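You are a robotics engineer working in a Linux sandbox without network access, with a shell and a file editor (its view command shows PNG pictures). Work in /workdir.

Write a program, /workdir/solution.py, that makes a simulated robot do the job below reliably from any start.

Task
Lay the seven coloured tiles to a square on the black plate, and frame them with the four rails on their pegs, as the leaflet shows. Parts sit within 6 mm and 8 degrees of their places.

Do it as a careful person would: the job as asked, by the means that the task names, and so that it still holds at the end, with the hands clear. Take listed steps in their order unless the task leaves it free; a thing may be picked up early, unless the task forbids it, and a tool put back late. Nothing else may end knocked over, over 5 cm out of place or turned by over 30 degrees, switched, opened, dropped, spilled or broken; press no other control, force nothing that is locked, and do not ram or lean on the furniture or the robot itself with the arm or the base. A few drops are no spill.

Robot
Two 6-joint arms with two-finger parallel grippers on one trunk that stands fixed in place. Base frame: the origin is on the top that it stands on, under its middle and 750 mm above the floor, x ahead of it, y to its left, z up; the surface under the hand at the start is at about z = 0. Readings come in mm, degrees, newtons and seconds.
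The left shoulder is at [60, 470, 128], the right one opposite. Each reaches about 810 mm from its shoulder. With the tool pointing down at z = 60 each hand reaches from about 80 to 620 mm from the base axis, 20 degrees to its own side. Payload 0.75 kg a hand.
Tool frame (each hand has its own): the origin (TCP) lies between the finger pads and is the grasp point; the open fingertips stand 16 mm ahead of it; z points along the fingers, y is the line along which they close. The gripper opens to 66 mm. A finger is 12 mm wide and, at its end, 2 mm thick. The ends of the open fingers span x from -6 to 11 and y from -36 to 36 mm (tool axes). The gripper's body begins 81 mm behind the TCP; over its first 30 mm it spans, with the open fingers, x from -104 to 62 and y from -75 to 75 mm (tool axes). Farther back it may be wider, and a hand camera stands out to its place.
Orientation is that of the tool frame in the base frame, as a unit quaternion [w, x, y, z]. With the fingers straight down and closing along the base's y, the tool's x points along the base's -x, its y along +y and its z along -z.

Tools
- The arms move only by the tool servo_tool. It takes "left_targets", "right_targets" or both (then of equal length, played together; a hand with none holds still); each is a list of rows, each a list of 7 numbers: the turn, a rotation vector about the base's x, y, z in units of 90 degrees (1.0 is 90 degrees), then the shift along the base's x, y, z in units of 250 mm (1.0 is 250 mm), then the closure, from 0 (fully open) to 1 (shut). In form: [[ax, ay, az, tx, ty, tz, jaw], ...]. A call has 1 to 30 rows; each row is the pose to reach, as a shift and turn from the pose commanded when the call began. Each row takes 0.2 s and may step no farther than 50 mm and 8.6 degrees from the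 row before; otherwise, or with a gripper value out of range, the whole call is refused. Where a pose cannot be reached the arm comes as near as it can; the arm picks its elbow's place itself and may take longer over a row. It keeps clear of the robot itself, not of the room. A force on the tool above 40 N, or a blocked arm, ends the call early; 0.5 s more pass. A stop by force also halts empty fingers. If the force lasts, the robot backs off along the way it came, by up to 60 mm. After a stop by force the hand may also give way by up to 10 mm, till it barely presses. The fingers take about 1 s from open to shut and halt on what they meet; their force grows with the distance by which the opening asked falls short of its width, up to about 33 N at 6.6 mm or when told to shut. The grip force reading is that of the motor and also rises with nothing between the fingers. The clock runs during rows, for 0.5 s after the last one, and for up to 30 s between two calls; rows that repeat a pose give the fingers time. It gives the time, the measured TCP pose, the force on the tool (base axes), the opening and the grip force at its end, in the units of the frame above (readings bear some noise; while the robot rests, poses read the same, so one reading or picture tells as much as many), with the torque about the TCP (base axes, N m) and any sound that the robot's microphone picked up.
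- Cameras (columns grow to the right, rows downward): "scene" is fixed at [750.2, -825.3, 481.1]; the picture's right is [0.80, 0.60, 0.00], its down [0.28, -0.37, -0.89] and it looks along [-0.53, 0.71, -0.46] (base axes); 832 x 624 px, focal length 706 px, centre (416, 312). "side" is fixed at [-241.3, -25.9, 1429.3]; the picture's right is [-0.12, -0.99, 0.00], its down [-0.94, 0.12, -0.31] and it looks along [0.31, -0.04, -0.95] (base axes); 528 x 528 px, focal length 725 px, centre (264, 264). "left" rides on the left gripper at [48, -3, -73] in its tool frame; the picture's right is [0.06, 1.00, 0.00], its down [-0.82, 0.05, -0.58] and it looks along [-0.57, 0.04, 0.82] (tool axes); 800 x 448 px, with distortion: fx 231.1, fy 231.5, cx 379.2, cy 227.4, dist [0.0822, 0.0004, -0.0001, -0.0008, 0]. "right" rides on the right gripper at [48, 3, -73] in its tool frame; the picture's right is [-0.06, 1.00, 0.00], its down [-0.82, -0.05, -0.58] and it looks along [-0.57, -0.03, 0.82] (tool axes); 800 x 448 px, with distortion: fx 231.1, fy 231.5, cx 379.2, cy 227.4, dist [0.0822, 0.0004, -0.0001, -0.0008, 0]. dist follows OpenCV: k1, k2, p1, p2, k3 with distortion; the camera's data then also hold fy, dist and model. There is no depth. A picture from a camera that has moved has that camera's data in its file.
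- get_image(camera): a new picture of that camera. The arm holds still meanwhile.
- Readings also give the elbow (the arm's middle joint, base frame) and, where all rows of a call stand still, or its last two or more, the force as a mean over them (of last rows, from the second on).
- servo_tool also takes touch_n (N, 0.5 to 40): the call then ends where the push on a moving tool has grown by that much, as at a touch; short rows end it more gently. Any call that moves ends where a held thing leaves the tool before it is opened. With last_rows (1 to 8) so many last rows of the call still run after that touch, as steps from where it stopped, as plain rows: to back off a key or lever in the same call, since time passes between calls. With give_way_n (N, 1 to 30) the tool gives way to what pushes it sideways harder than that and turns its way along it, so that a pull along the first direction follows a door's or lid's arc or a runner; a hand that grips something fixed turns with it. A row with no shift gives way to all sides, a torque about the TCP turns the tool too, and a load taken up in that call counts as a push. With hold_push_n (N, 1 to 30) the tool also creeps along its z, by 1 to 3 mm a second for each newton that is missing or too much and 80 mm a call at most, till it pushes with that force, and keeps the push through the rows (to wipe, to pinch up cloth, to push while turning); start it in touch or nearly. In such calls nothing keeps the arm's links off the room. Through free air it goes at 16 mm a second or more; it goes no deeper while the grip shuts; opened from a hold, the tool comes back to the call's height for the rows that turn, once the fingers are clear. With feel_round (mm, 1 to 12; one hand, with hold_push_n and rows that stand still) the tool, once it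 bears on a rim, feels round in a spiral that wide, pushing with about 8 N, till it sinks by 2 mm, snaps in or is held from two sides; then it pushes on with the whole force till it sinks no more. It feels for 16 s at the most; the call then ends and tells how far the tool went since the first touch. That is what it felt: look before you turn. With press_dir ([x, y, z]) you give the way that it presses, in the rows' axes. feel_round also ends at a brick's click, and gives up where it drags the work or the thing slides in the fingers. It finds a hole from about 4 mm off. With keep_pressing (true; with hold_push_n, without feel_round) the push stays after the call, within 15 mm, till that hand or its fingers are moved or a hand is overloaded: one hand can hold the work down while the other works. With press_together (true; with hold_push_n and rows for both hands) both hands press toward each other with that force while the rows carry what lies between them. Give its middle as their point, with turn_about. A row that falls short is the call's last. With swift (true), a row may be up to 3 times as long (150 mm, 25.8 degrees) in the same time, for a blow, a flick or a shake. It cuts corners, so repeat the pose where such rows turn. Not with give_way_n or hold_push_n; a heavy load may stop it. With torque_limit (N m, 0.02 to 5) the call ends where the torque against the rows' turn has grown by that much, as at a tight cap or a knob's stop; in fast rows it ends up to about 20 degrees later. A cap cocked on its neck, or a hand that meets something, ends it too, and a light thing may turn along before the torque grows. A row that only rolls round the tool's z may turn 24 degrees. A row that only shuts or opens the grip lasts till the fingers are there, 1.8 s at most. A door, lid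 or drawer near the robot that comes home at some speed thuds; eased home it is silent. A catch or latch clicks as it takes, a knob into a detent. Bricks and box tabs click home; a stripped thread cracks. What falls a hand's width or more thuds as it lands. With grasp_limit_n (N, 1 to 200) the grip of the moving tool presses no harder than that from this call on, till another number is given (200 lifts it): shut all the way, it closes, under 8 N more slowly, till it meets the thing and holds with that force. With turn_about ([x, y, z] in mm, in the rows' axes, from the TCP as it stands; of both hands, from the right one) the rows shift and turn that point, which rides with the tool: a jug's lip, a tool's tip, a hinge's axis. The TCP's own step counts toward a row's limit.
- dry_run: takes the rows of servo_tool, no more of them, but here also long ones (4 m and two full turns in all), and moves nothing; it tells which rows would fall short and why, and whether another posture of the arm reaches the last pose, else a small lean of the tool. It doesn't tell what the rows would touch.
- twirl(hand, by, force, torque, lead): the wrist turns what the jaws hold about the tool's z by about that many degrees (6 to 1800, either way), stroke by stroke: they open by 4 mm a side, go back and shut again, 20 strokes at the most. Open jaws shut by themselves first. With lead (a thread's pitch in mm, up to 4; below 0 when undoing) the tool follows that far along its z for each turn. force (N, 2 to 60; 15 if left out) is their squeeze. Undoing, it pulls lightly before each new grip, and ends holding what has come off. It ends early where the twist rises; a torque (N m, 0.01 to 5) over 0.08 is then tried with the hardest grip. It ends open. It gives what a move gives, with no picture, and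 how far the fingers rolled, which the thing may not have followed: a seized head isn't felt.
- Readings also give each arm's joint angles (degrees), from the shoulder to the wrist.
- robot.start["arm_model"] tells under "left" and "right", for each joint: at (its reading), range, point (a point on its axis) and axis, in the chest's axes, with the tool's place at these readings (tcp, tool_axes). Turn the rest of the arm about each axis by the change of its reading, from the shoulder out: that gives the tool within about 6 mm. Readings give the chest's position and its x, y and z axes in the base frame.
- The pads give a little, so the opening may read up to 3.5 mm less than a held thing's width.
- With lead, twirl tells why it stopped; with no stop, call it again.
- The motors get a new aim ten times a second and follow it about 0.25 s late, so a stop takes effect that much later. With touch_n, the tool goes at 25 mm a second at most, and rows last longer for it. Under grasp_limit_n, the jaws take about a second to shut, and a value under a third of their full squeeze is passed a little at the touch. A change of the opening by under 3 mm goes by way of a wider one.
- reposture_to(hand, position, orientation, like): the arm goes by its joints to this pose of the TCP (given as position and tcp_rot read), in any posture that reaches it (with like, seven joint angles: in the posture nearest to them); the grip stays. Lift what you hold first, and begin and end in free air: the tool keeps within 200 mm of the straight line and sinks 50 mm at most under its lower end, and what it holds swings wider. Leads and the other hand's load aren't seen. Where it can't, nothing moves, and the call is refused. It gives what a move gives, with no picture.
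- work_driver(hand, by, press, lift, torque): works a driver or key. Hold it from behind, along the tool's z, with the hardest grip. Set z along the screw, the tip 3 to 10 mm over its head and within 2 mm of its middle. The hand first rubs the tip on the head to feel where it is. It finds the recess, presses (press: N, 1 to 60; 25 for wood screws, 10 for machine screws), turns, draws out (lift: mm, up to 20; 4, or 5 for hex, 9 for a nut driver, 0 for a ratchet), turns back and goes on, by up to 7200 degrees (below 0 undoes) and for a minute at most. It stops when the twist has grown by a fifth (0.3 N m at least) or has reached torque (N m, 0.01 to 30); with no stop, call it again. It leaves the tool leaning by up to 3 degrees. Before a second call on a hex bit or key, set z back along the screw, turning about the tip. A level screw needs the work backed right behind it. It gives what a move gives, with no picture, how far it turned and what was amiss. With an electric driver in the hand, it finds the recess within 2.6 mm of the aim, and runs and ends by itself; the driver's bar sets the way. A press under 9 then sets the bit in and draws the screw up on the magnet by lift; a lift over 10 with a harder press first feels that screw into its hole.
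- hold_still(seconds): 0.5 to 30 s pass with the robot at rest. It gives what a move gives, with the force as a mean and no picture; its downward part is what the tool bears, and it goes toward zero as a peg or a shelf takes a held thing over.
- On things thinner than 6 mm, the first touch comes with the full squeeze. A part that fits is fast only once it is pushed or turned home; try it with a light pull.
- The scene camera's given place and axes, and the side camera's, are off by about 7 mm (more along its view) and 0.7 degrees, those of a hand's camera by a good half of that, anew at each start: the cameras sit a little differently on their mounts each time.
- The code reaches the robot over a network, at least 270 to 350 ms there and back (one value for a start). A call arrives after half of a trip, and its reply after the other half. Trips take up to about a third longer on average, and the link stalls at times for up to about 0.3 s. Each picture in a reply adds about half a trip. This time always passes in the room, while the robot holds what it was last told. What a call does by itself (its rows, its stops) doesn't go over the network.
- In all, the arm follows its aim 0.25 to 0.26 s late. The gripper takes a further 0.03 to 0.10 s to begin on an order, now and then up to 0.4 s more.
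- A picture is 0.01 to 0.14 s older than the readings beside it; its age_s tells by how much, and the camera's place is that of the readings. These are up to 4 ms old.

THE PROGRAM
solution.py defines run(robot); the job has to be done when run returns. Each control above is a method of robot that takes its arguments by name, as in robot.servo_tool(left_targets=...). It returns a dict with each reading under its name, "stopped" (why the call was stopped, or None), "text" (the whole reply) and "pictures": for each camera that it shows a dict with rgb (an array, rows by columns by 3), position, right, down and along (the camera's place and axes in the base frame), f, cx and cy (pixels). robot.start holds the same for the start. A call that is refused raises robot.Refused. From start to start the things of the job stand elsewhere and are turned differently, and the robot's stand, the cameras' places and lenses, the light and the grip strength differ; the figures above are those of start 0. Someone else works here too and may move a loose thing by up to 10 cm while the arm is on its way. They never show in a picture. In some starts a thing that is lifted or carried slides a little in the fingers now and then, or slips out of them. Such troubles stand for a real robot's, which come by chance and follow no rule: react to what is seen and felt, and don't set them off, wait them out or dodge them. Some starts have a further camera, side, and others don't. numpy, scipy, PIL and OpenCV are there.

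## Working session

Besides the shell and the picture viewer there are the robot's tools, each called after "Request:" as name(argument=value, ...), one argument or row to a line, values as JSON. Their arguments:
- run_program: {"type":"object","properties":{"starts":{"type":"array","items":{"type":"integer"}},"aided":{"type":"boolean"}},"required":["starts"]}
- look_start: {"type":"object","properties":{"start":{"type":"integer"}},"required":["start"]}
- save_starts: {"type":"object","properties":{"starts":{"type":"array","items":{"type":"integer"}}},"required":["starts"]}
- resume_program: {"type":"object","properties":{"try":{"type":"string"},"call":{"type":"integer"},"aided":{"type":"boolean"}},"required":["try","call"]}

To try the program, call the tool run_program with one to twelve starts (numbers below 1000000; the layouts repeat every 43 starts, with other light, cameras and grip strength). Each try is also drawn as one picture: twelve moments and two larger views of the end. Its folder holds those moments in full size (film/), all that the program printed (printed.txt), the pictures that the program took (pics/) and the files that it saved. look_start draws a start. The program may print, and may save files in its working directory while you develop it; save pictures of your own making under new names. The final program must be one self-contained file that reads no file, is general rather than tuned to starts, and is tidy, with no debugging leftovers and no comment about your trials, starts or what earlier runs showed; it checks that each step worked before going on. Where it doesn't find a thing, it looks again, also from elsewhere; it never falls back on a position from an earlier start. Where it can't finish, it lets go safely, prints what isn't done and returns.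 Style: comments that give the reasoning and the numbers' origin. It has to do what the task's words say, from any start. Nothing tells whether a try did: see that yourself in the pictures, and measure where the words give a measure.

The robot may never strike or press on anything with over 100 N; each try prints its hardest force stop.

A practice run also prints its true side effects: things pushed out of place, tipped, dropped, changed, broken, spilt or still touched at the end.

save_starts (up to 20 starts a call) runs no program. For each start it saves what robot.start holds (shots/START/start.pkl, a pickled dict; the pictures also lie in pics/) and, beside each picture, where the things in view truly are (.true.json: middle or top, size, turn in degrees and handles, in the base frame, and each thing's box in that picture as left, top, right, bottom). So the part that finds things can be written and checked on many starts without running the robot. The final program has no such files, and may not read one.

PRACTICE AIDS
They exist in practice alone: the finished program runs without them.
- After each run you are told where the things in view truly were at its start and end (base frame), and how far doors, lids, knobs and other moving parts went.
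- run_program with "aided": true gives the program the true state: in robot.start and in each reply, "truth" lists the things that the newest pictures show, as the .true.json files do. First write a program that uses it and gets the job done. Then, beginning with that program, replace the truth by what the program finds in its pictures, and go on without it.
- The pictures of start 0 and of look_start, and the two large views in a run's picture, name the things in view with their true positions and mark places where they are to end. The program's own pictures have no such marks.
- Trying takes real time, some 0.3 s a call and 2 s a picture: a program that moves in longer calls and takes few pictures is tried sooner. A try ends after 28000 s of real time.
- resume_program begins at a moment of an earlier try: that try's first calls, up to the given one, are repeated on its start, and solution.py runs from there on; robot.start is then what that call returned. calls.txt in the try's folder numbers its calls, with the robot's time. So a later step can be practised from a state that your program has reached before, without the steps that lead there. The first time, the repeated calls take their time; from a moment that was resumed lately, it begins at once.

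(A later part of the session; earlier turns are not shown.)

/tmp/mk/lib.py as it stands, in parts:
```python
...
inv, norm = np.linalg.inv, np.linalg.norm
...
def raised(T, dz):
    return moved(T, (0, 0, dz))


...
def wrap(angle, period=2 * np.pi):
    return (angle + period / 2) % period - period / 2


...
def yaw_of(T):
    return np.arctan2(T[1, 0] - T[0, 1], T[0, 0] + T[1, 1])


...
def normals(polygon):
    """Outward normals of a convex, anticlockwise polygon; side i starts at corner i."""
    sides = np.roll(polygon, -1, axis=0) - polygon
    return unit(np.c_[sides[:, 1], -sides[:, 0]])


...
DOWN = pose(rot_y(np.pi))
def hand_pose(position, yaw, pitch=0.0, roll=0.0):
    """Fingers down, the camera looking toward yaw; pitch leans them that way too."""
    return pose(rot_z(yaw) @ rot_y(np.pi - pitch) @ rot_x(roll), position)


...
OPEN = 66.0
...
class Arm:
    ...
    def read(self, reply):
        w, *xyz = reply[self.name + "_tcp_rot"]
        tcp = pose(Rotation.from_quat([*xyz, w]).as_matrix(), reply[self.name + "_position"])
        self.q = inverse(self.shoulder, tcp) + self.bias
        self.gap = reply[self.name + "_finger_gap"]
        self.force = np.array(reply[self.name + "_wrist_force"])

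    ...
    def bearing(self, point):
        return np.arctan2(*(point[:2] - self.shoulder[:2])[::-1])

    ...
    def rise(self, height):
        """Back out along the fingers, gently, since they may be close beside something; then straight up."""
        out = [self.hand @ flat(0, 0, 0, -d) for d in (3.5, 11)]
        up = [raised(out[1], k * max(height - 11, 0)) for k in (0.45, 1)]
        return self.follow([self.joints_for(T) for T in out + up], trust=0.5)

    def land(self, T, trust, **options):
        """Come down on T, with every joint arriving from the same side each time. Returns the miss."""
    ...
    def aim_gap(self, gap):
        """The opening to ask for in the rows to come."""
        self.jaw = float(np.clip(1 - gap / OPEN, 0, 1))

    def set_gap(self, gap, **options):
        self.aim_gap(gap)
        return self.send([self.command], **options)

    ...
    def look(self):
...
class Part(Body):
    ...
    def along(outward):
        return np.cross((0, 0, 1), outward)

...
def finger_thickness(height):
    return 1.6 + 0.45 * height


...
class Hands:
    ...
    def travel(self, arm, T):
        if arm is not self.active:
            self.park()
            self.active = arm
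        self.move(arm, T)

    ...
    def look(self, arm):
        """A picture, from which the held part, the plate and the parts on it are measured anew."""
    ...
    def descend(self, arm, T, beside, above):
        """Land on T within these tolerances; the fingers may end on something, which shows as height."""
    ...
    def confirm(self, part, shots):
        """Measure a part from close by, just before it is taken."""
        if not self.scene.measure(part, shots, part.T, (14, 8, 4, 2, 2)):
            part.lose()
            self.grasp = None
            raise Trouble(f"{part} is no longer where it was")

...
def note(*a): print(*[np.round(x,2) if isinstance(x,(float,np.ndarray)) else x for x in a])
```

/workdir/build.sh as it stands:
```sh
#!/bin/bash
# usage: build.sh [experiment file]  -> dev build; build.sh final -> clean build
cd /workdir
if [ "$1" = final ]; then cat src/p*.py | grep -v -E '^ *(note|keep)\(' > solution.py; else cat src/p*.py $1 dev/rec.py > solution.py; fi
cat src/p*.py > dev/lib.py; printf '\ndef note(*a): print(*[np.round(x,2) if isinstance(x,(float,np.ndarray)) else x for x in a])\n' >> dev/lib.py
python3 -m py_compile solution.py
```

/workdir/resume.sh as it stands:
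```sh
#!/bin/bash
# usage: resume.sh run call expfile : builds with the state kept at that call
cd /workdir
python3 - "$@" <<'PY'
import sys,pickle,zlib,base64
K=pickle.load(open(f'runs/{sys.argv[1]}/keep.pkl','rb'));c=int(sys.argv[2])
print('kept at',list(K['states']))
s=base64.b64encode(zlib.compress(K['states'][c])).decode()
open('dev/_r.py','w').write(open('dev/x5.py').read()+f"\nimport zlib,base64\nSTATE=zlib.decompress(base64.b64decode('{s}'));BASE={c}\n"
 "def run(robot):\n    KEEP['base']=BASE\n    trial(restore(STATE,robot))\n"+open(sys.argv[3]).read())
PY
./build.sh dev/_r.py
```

View /workdir/v/a.png

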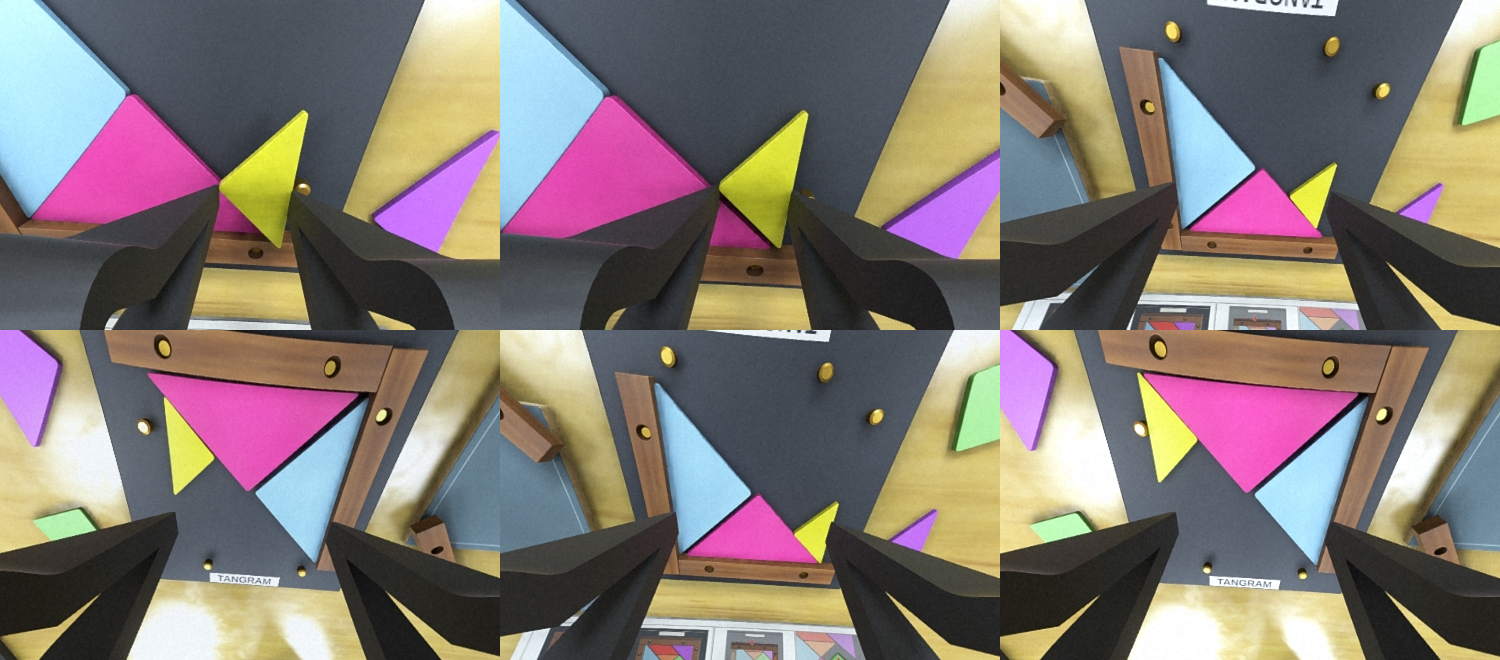

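```bash
cd /workdir && cat > dev/t3.py <<'EOF'
def trial(job):
    sc=job.scene;arm=job.arms[0];part=sc.tiles['green'];robot=arm.robot
    def jaws(gaps,wiggle=0,**o):
        rows=[[0,0,0,0,0,wiggle*(k%2)/250,float(1-g/OPEN)] for k,g in enumerate(gaps)]
        t0=REC.log[-1][2].get('clock')
        r=robot.servo_tool(left_targets=rows,**o);arm.read(r);arm.aim_gap(gaps[-1])
        note('   jaws',gaps,'->',arm.gap,r['left_grip_force'],'took',r['clock']-(t0 or 0))
    tests=[('shut->4',1.0,lambda:jaws([4])),
           ('shut->8',1.0,lambda:jaws([8])),
           ('4->8',4,lambda:jaws([8])),
           ('4->12',4,lambda:jaws([12])),
           ('4->12 1mm rows',4,lambda:jaws([5,6,7,8,9,10,11,12])),
           ('4->12 1mm rows wiggle',4,lambda:jaws([5,6,7,8,9,10,11,12,12],0.05)),
           ('4->8->12',4,lambda:jaws([8,12])),
           ('4->6',4,lambda:jaws([6])),
           ('shut, limit 3 ->4',0,lambda:(jaws([0,0],grasp_limit_n=3),jaws([4]))),
           ('shut0 ->4 ramp',0,lambda:(jaws([0,0],grasp_limit_n=200),jaws([0.5,1,1.5,2,2.5,3,3.5,4,4],0.05))),
           ('shut0 ->4',0,lambda:jaws([4])),
           ]
    for k,(name,g0,act) in enumerate(tests):
        i=(0,2)[k%2];n=part.normals[i];along=np.cross((0,0,1),n);h=3.0
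        def tip():
            c=[part.T@hand_pose(n*(part.offsets[i]+3+g0/2*(g0>1)+finger_thickness(5-h))+(0,0,h),np.arctan2(along[1],along[0])+f) for f in(0,np.pi)]
            return min(c,key=lambda T:abs(wrap(yaw_of(T@DOWN)-arm.bearing(T[:3,3]))))
        arm.aim_gap(OPEN);job.travel(arm,raised(tip(),45));arm.set_gap(OPEN);job.confirm(part,[job.look(arm)])
        T=tip();T0=part.T;arm.aim_gap(g0);arm.land(raised(T,20),1.0);job.descend(arm,T,1.0,1.3)
        H=inv(T0)@arm.hand;play=H[:3,3]@n-part.offsets[i]-finger_thickness(5-H[2,3]);ga=arm.gap
        act();gb=arm.gap;H2=inv(T0)@arm.hand
        arm.rise(45);arm.set_gap(OPEN);job.travel(arm,raised(T,45));job.confirm(part,[job.look(arm)])
        note('RESULT',name,'gap',ga,gb,'touch at gap',float(2*play),'expected',float(gb/2-play),'moved',float(-(inv(T0)@part.T)[:3,3]@n),'hand gave',float((H2-H)[:3,3]@n))
EOF
./resume.sh 021_start16 55 dev/t3.py
```

```text
kept at [54, 80, 107, 132, 147, 174, 200, 225, 265, 321, 345, 372, 402, 428, 443, 515, 551, 584, 598, 621, 691, 729, 757]Traceback (most recent call last):
  File "<stdin>", line 4, in <module>
KeyError: 55
```

```bash
cd /workdir; ls; ls src dev | head -100; cat dev/t3.py; cat resume.sh build.sh; wc -l src/*
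```

```text
__pycache__
build.sh
dev
pics
resume.sh
runs
sheet.py
shots
solution.py
src
start0
tab.py
v
dev:
_r.py
a1.py
a10.py
a11.py
a12.py
a13.py
a2.py
a3.py
a4.py
a5.py
a6.py
a7.py
a8.py
a9.py
b1.py
b2.py
b3.py
b4.py
b5.py
b6.py
b7.py
b8.py
b9.py
c1.py
cl.py
col.pkl
col2.pkl
d0.py
d1.py
d10.py
d11.py
d2.py
d3.py
d4.py
d5.py
d6.py
d7.py
d8.py
d9.py
e1.py
e2.py
e3.py
ed.py
f1.py
f2.py
f3.py
fobs.pkl
kin0.py
known_012_start13.pkl
known_012_start14.pkl
known_012_start16.pkl
known_012_start18.pkl
known_012_start23.pkl
known_012_start24.pkl
known_012_start29.pkl
known_012_start36.pkl
known_012_start42.pkl
known_012_start45.pkl
known_012_start6.pkl
known_012_start9.pkl
lay.py
lib.py
mock.py
mock.txt
nt.sh
pl.pkl
rec.py
show.py
t1.py
t2.py
t3.py
u.py
v.py
v1.py
v2.py
v3.py
v4.py
vis0.py
x1.py
x2.py
x3.py
x4.py
x5.py
x6.py

src:
p1_geometry.py
p2_camera.py
p3_arm.py
p4_plate.py
p5_parts.py
p6_scene.py
p7_reach.py
p8_hands.py
p9_eyes.py
pa_fetch.py
pb_job.py
def trial(job):
    sc=job.scene;arm=job.arms[0];part=sc.tiles['green'];robot=arm.robot
    def jaws(gaps,wiggle=0,**o):
        rows=[[0,0,0,0,0,wiggle*(k%2)/250,float(1-g/OPEN)] for k,g in enumerate(gaps)]
        t0=REC.log[-1][2].get('clock')
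        r=robot.servo_tool(left_targets=rows,**o);arm.read(r);arm.aim_gap(gaps[-1])
        note('   jaws',gaps,'->',arm.gap,r['left_grip_force'],'took',r['clock']-(t0 or 0))
    tests=[('shut->4',1.0,lambda:jaws([4])),
           ('shut->8',1.0,lambda:jaws([8])),
           ('4->8',4,lambda:jaws([8])),
           ('4->12',4,lambda:jaws([12])),
           ('4->12 1mm rows',4,lambda:jaws([5,6,7,8,9,10,11,12])),
           ('4->12 1mm rows wiggle',4,lambda:jaws([5,6,7,8,9,10,11,12,12],0.05)),
           ('4->8->12',4,lambda:jaws([8,12])),
           ('4->6',4,lambda:jaws([6])),
           ('shut, limit 3 ->4',0,lambda:(jaws([0,0],grasp_limit_n=3),jaws([4]))),
           ('shut0 ->4 ramp',0,lambda:(jaws([0,0],grasp_limit_n=200),jaws([0.5,1,1.5,2,2.5,3,3.5,4,4],0.05))),
           ('shut0 ->4',0,lambda:jaws([4])),
           ]
    for k,(name,g0,act) in enumerate(tests):
        i=(0,2)[k%2];n=part.normals[i];along=np.cross((0,0,1),n);h=3.0
        def tip():
            c=[part.T@hand_pose(n*(part.offsets[i]+3+g0/2*(g0>1)+finger_thickness(5-h))+(0,0,h),np.arctan2(along[1],along[0])+f) for f in(0,np.pi)]
            return min(c,key=lambda T:abs(wrap(yaw_of(T@DOWN)-arm.bearing(T[:3,3]))))
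        arm.aim_gap(OPEN);job.travel(arm,raised(tip(),45));arm.set_gap(OPEN);job.confirm(part,[job.look(arm)])
        T=tip();T0=part.T;arm.aim_gap(g0);arm.land(raised(T,20),1.0);job.descend(arm,T,1.0,1.3)
        H=inv(T0)@arm.hand;play=H[:3,3]@n-part.offsets[i]-finger_thickness(5-H[2,3]);ga=arm.gap
        act();gb=arm.gap;H2=inv(T0)@arm.hand
        arm.rise(45);arm.set_gap(OPEN);job.travel(arm,raised(T,45));job.confirm(part,[job.look(arm)])
        note('RESULT',name,'gap',ga,gb,'touch at gap',float(2*play),'expected',float(gb/2-play),'moved',float(-(inv(T0)@part.T)[:3,3]@n),'hand gave',float((H2-H)[:3,3]@n))
#!/bin/bash
# usage: resume.sh run call expfile : builds with the state kept at that call
cd /workdir
python3 - "$@" <<'PY'
import sys,pickle,zlib,base64
K=pickle.load(open(f'runs/{sys.argv[1]}/keep.pkl','rb'));c=int(sys.argv[2])
print('kept at',list(K['states']))
s=base64.b64encode(zlib.compress(K['states'][c])).decode()
open('dev/_r.py','w').write(open('dev/x5.py').read()+f"\nimport zlib,base64\nSTATE=zlib.decompress(base64.b64decode('{s}'));BASE={c}\n"
 "def run(robot):\n    KEEP['base']=BASE\n    trial(restore(STATE,robot))\n"+open(sys.argv[3]).read())
PY
./build.sh dev/_r.py
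#!/bin/bash
# usage: build.sh [experiment file]  -> dev build; build.sh final -> clean build
cd /workdir
if [ "$1" = final ]; then cat src/p*.py | grep -v -E '^ *(note|keep)\(' > solution.py; else cat src/p*.py $1 dev/rec.py > solution.py; fi
cat src/p*.py > dev/lib.py; printf '\ndef note(*a): print(*[np.round(x,2) if isinstance(x,(float,np.ndarray)) else x for x in a])\n' >> dev/lib.py
python3 -m py_compile solution.py
  205 src/p1_geometry.py
  179 src/p2_camera.py
  160 src/p3_arm.py
  154 src/p4_plate.py
  148 src/p5_parts.py
  198 src/p6_scene.py
  150 src/p7_reach.py
  231 src/p8_hands.py
  142 src/p9_eyes.py
  103 src/pa_fetch.py
  257 src/pb_job.py
 1927 total
```

```bash
cd /workdir; ./resume.sh 021_start16 54 dev/t3.py; cat src/p1_geometry.py src/p2_camera.py
```

```text
kept at [54, 80, 107, 132, 147, 174, 200, 225, 265, 321, 345, 372, 402, 428, 443, 515, 551, 584, 598, 621, 691, 729, 757]
"""Lay the tangram on its plate and frame it, in the leaflet's order.

Units are mm and radians; a pose is a 4 x 4 matrix. The arms are soft and their
readings are off by degrees, so the program first calibrates each arm and its
hand camera against the fingers and the plate. It then measures every part from
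close by, sets it down near its place and slides it home with the fingertips.
"""
from itertools import islice, product

import cv2
import numpy as np
from scipy.optimize import least_squares
from scipy.spatial.transform import Rotation

DEG = np.pi / 180
inv, norm = np.linalg.inv, np.linalg.norm


class Trouble(Exception):
    """A step did not work out; the caller may look again and repeat it."""


# ------------------------------------------------------------------ geometry

def pose(rotation=np.eye(3), position=(0, 0, 0)):
    T = np.eye(4)
    T[:3, :3], T[:3, 3] = rotation, position
    return T


def turn(vector):
    return cv2.Rodrigues(np.asarray(vector, float))[0]


def turn_of(R):
    """Rotation vector of R, exact also for tiny angles."""
    v = np.array([R[2, 1] - R[1, 2], R[0, 2] - R[2, 0], R[1, 0] - R[0, 1]]) / 2
    angle = np.arctan2(norm(v), (np.trace(R) - 1) / 2)
    return v / np.sinc(angle / np.pi) if angle < 3 else cv2.Rodrigues(np.array(R))[0].ravel()


def rot_x(a):
    return turn((a, 0, 0))


def rot_y(a):
    c, s = np.cos(a), np.sin(a)
    return np.array([[c, 0, s], [0, 1, 0], [-s, 0, c]])


def rot_z(a):
    c, s = np.cos(a), np.sin(a)
    return np.array([[c, -s, 0], [s, c, 0], [0, 0, 1]])


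def twist(six):
    return pose(turn(six[3:]), six[:3])


def twist_of(T):
    return np.r_[T[:3, 3], turn_of(T[:3, :3])]


def flat(x, y, yaw=0.0, z=0.0):
    return pose(rot_z(yaw), (x, y, z))


def moved(T, shift):
    return pose(T[:3, :3], T[:3, 3] + shift)


def raised(T, dz):
    return moved(T, (0, 0, dz))


def apply(T, points):
    return np.asarray(points) @ T[:3, :3].T + T[:3, 3]


def at_height(points, z):
    points = np.asarray(points, float)
    return np.c_[points, np.full(len(points), z)]


def wrap(angle, period=2 * np.pi):
    return (angle + period / 2) % period - period / 2


def unit(v):
    return v / (norm(v, axis=-1, keepdims=True) + 1e-12)


def yaw_of(T):
    return np.arctan2(T[1, 0] - T[0, 1], T[0, 0] + T[1, 1])


def tilt_of(T):
    return np.arccos(min(1.0, abs(T[2, 2])))


def level(T):
    return flat(T[0, 3], T[1, 3], yaw_of(T), T[2, 3])


def box(x0, x1, y0, y1):
    return np.array([[x0, y0], [x1, y0], [x1, y1], [x0, y1]], float)


def normals(polygon):
    """Outward normals of a convex, anticlockwise polygon; side i starts at corner i."""
    sides = np.roll(polygon, -1, axis=0) - polygon
    return unit(np.c_[sides[:, 1], -sides[:, 0]])


def outside(points, polygon):
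    """How far each point lies beyond the polygon's sides (below 0: inside)."""
    n = normals(polygon)
    return (points[..., :2] @ n.T - np.sum(polygon * n, axis=1)).max(axis=-1)


def gap_between(a, b, shifts=np.zeros(2)):
    """Gap between two convex polygons (below 0: overlap), for each shift of the first."""
    n = np.vstack([-normals(a), normals(b)])
    return ((a @ n.T).min(axis=0) - (b @ n.T).max(axis=0) + shifts @ n.T).max(axis=-1)


def hull(points):
    return cv2.convexHull(np.float32(points[:, :2]))[:, 0].astype(float)


def ring(radius, count):
    return radius * np.array([rot_z(a)[:2, 0] for a in np.arange(count) * 2 * np.pi / count])


class Body:
    """A convex prism that stands on z = 0 of its frame; T is its pose, None while unknown."""

    def __init__(self, outline, height, T=None):
        self.outline, self.height, self.T = outline, height, T
        n = normals(outline)
        self.normals = np.vstack([at_height(n, 0), (0, 0, 1), (0, 0, -1)])
        self.offsets = np.r_[np.sum(outline * n, axis=1), height, 0]
        self.corners = np.vstack([at_height(outline, 0), at_height(outline, height)])

    def beyond(self, points):
        """How far points lie beyond each face."""
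        return apply(inv(self.T), points) @ self.normals.T - self.offsets

    def hides(self, eye, points):
        """Whether the body, grown sideways by a millimetre, lies between the eye and each point."""
        start, end = (self.beyond(p) - (self.normals[:, 2] == 0) for p in (eye, points))
        t = start / np.where(abs(start - end) < 1e-9, 1e-9, start - end)
        enter = np.where(start > end, t, 0).max(axis=-1).clip(0)
        leave = np.where(start <= end, t, 1).min(axis=-1)
        return (enter < leave) & ((1 - enter) * norm(points - eye, axis=-1) > 2)

    @property
    def footprint(self):
        return hull(apply(self.T, self.corners))

    @property
    def top(self):
        return apply(self.T, self.corners)[:, 2].max()

    @property
    def middle(self):
        return apply(self.T, (0, 0, self.height / 2))


DOWN = pose(rot_y(np.pi))


def hand_pose(position, yaw, pitch=0.0, roll=0.0):
    """Fingers down, the camera looking toward yaw; pitch leans them that way too."""
    return pose(rot_z(yaw) @ rot_y(np.pi - pitch) @ rot_x(roll), position)


# ---------------------------------------------------------------- kinematics
# Link sizes and joint ranges are those of robot.start["arm_model"].

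UPPER_ARM = np.array([59.55, 0.0, 300.0])
FOREARM, WRIST_TO_TCP, TCP_TO_TIP = 300.0, 199.7, 16.0
JOINT_LOW = np.array([-170, -100, 24, -170, 8, -168]) * DEG     # elbow: 13 deg short of straight
JOINT_HIGH = np.array([170, 67, 172, 170, 123, 168]) * DEG


def forward(shoulder, q):
    R = rot_z(q[0]) @ rot_y(q[1])
    p = shoulder + R @ UPPER_ARM
    R = R @ rot_y(q[2])
    p = p + R[:, 2] * FOREARM
    R = R @ rot_z(q[3]) @ rot_y(q[4]) @ rot_z(q[5])
    return pose(R, p + R[:, 2] * WRIST_TO_TCP)


def inverse(shoulder, T):
    """Elbow-up joint angles for a TCP pose; out of reach, the arm comes out straight."""
    w = T[:3, 3] - T[:3, 2] * WRIST_TO_TCP - shoulder
    upper, crank = norm(UPPER_ARM), np.arctan2(UPPER_ARM[0], UPPER_ARM[2])
    bend = np.arccos(np.clip((w @ w - upper ** 2 - FOREARM ** 2) / (2 * upper * FOREARM), -1, 1))
    lean = np.arctan2(norm(w[:2]), w[2]) - np.arctan2(FOREARM * np.sin(bend), upper + FOREARM * np.cos(bend))
    waist = np.arctan2(w[1], w[0])
    M = (rot_z(waist) @ rot_y(lean + bend)).T @ T[:3, :3]
    return np.array([waist, lean - crank, bend + crank, np.arctan2(M[1, 2], M[0, 2]),
                     np.arccos(np.clip(M[2, 2], -1, 1)), np.arctan2(M[2, 1], -M[2, 0])])


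# ------------------------------------------------------------------ pictures
# The hand frame used throughout has the tool's axes, with its origin midway between
# the two fingertips' ends. Finger outline (x, y beyond the pad, z), measured in it:

TIP_HALF = 5.0
FINGER_EDGES = np.array([[[5.0, 1.6, 0], [12.0, 17.5, -35.6]],      # outer edge, camera side
                         [[5.0, 0, 0], [-5.0, 0, 0]],               # the tip's end
                         [[-5.0, 0, 0], [-25.1, 5.6, -55.6]]])      # inner edge, far side
TABLE_COLOUR = np.array([196.0, 167.0, 91.0])       # as a camera of average colour cast shows it


def finger_edges(gap, side):
    return (FINGER_EDGES + (0, gap / 2, 0)) * (1, side, 1)


def tool_camera(side):
    """The hand camera in the TCP's frame, as the robot reckons it."""
    along = unit(np.array([-0.5744, 0.0345 * side, 0.8179]))
    right = np.array([0.0604 * side, 0.9982, 0.0])
    right = unit(right - along * (right @ along))
    return pose(np.c_[right, np.cross(along, right), along], (47.5, -2.8 * side, -72.6))


class Shot:
    """A hand camera's picture, freed of distortion, with the arm's state at that moment."""

    def __init__(self, arm, picture, q):
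        self.arm, self.q, self.gap = arm, q, arm.gap
        # The given centre counts from the picture's corner, OpenCV from the first pixel's middle.
        self.f, self.centre = picture["f"], np.array([picture["cx"], picture["cy"]]) - 0.5
        K = np.array([[self.f, 0, self.centre[0]], [0, self.f, self.centre[1]], [0, 0, 1]])
        lens = K.copy()
        lens[1, 1] = picture.get("fy", self.f)
        height, width = picture["rgb"].shape[:2]
        u, v = cv2.initUndistortRectifyMap(lens, np.array(picture.get("dist", np.zeros(5)), float),
                                           None, K, (width, height), cv2.CV_32FC1)
        self.rgb = cv2.remap(np.ascontiguousarray(picture["rgb"][..., :3], np.uint8), u, v, cv2.INTER_CUBIC)
        self.lit = ((u > 2) & (u < width - 3) & (v > 2) & (v < height - 3)).astype(np.uint8)
        # Exposure changes from picture to picture; the yellow table, where it shows, is the yardstick.
        sample = np.float32(self.rgb[::5, ::5])
        hue, saturation, value = cv2.split(cv2.cvtColor(sample, cv2.COLOR_RGB2HSV))
        table = sample[(abs(hue - 44) < 11) & (abs(saturation - 0.53) < 0.18) & (value > 80)]
        self.table = np.median(table, axis=0) if len(table) > 300 else 1.15 * TABLE_COLOUR
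        self.light = self.table[1] * TABLE_COLOUR[0] / TABLE_COLOUR[1]
        self.update()

    def update(self):
        """Take the camera's place and the fingers' shadow from the arm's present calibration."""
        self.hand = self.arm.hand_at(self.q)
        self.camera = self.hand @ self.arm.mount
        hidden = np.zeros_like(self.lit)
        for side in (-1, 1):
            e = self.pixels(apply(inv(self.arm.mount), finger_edges(self.gap, side)))
            # Past the measured edges the finger is taken as wide as the picture and as long.
            low = e[2, 0] + 6 * (e[2, 1] - e[2, 0])
            far = self.centre[0] + side * 2000
            outline = [e[0, 1], e[0, 0], e[1, 0], e[1, 1], low, (far, low[1]), (far, e[0, 1, 1])]
            cv2.fillPoly(hidden, [np.int32(outline)], 1)
        self.clear = self.lit & (1 - cv2.dilate(hidden, np.ones((7, 7), np.uint8)))

    def pixels(self, points):
        """Project points that are given in the camera's frame."""
        depth = points[..., 2:]
        return np.where(depth > 5, self.f * points[..., :2] / np.maximum(depth, 5) + self.centre, -999)

    def project(self, points):
        return self.pixels(apply(inv(self.camera), points))

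    def colours(self, uv):
        uv = uv.astype(np.float32)
        return cv2.remap(self.rgb.astype(np.float32), uv, None, cv2.INTER_LINEAR)

    def sees(self, uv):
        u, v = np.rint(uv[..., 0]).astype(int), np.rint(uv[..., 1]).astype(int)
        height, width = self.clear.shape
        return (self.clear[v.clip(0, height - 1), u.clip(0, width - 1)] > 0) & \
            (u >= 0) & (u < width) & (v >= 0) & (v < height)

    def shows(self, points, bodies):
        """Which points are in the picture, with no finger and none of these bodies in front of them."""
        seen = self.sees(self.project(points))
        for body in bodies:
            if body.T is not None and seen.any() and norm(body.T[:2, 3] - points[:, :2].mean(axis=0)) < 300:
                seen &= ~body.hides(self.camera[:3, 3], points)
        return seen

    def planes(self, uv, n):
        """Normals of the planes through the lens and the image lines (point uv, normal n)."""
        return np.c_[n, -np.sum(n * (uv - self.centre), axis=1) / self.f]

    def trace(self, T, points, along, outward, reach, judge, masked=True):
        """Look for a body's edge across each of its points; T is the body in the camera's frame.

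        judge(inner, outer) rates the colours on both sides of a candidate. Returns the
        indices of the points that found an edge, their planes, and how many were in view.
        """
        uv = self.pixels(apply(T, points))
        step = self.pixels(apply(T, points + 0.1 * along)) - uv
        n = unit(np.c_[step[:, 1], -step[:, 0]])
        n *= np.sign(np.sum(n * (self.pixels(apply(T, points + 0.1 * outward)) - uv), axis=1))[:, None]
        index = np.flatnonzero(self.sees(uv) if masked else uv[:, 0] > 0)
        if not len(index):
            return index, np.zeros((0, 3)), 0
        uv, n = uv[index], n[index]
        s = np.arange(-reach - 3, reach + 3.1, 0.5)
        ray = uv[:, None] + s[:, None] * n[:, None]
        sideways = np.c_[n[:, 1], -n[:, 0]][:, None]
        profile = self.colours(np.vstack([ray - sideways, ray, ray + sideways]))
        profile = profile.reshape(3, len(uv), -1, 3).mean(axis=0)
        slope = norm(profile[:, 7:-3] - profile[:, 3:-7], axis=2)
        rating = judge(profile[:, :-10], profile[:, 10:])
        s, rows = s[5:-5], np.arange(len(uv))
        peak = (slope >= np.roll(slope, 1, axis=1)) & (slope >= np.roll(slope, -1, axis=1)) & (slope > 8)
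        score = (np.sqrt(slope) * rating * peak / (1 + (s / (1.5 * reach)) ** 2))[:, 1:-1]
        best = score.argmax(axis=1) + 1
        a, b, c = (slope[rows, best + k] for k in (-1, 0, 1))
        found = uv + (s[best] + 0.25 * (a - c) / np.minimum(a - 2 * b + c, -1e-6))[:, None] * n
        good = (score.max(axis=1) > 0) & (rating[rows, best] > 0.3)
        if masked:
            good &= self.sees(found)
        return index[good], self.planes(found[good], n[good]), len(index)


def ramp(value, low, high):
    return np.clip((value - low) / (high - low), 0, 1)


def fit_pose(T, sightings, prior, doubt, scale):
    """Move the body pose T until its points lie in the planes in which they were seen.

    A sighting is (shot, camera pose, body points, planes, weights). doubt is the prior's
    covariance, in the body's axes; scale is the miss in pixels that halves a
    point's say. Returns the pose, its information matrix and the misses in pixels.
    """
    for _ in range(5):
        rows, misses, weights = [np.zeros((0, 6))], [np.zeros(0)], [np.zeros(0)]
        for shot, camera, points, planes, weight in sightings:
            M = inv(camera) @ T
            seen = apply(M, points)
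            gain = shot.f / np.maximum(seen[:, 2], 5)
            miss = np.sum(planes * seen, axis=1) * gain
            n = (planes * gain[:, None] - np.outer(miss * gain / shot.f, (0, 0, 1))) @ M[:3, :3]
            rows.append(np.c_[n, np.cross(points, n)])
            misses.append(miss)
            weights.append(weight / (1 + (miss / scale) ** 2))
        J, miss, w = np.vstack(rows), np.concatenate(misses), np.concatenate(weights)
        information = J.T @ (J * w[:, None]) / scale ** 2
        pull = J.T @ (w * miss) / scale ** 2 + inv(doubt) @ twist_of(inv(prior) @ T)
        T = T @ twist(-np.linalg.solve(information + inv(doubt), pull))
    return T, information, miss


def spread(xy, z, tilt, yaw):
    """A pose's covariance, from standard deviations in mm and degrees."""
    return np.diag([xy, xy, z, tilt * DEG, tilt * DEG, yaw * DEG]) ** 2


def find_mount(shots, nominal):
    """The camera's pose in the hand frame, from the outlines of the dark fingers."""
    def judge(inner, outer):
        return ramp(outer.max(axis=-1) - inner.max(axis=-1), 25, 60) * (np.ptp(inner, axis=-1) < 45)

    T = prior = inv(nominal)
    for reach, scale in ((24, 8), (14, 4), (7, 2), (3, 0.7), (2, 0.4)):
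        sightings, wanted = [], 0
        for shot in shots:
            for side in (-1, 1):
                outwards = ((1, 0, 0), (0, -side, 0), (0, -side, 0))
                for (a, b), last, outward in zip(finger_edges(shot.gap, side), (0.5, 0.85, 0.7), outwards):
                    points = a + np.linspace(0.15, last, 10)[:, None] * (b - a)
                    index, planes, count = shot.trace(T, points, unit(b - a), np.array(outward), reach, judge, False)
                    sightings.append((shot, np.eye(4), points[index], planes, np.ones(len(index))))
                    wanted += count
        T, _, miss = fit_pose(T, sightings, prior, spread(4, 5, 0.35, 0.35), scale)
    if np.sum(abs(miss) < 1) < 0.4 * wanted:
        raise Trouble("the fingers are not where the hand camera should see them")
    return inv(T)
```

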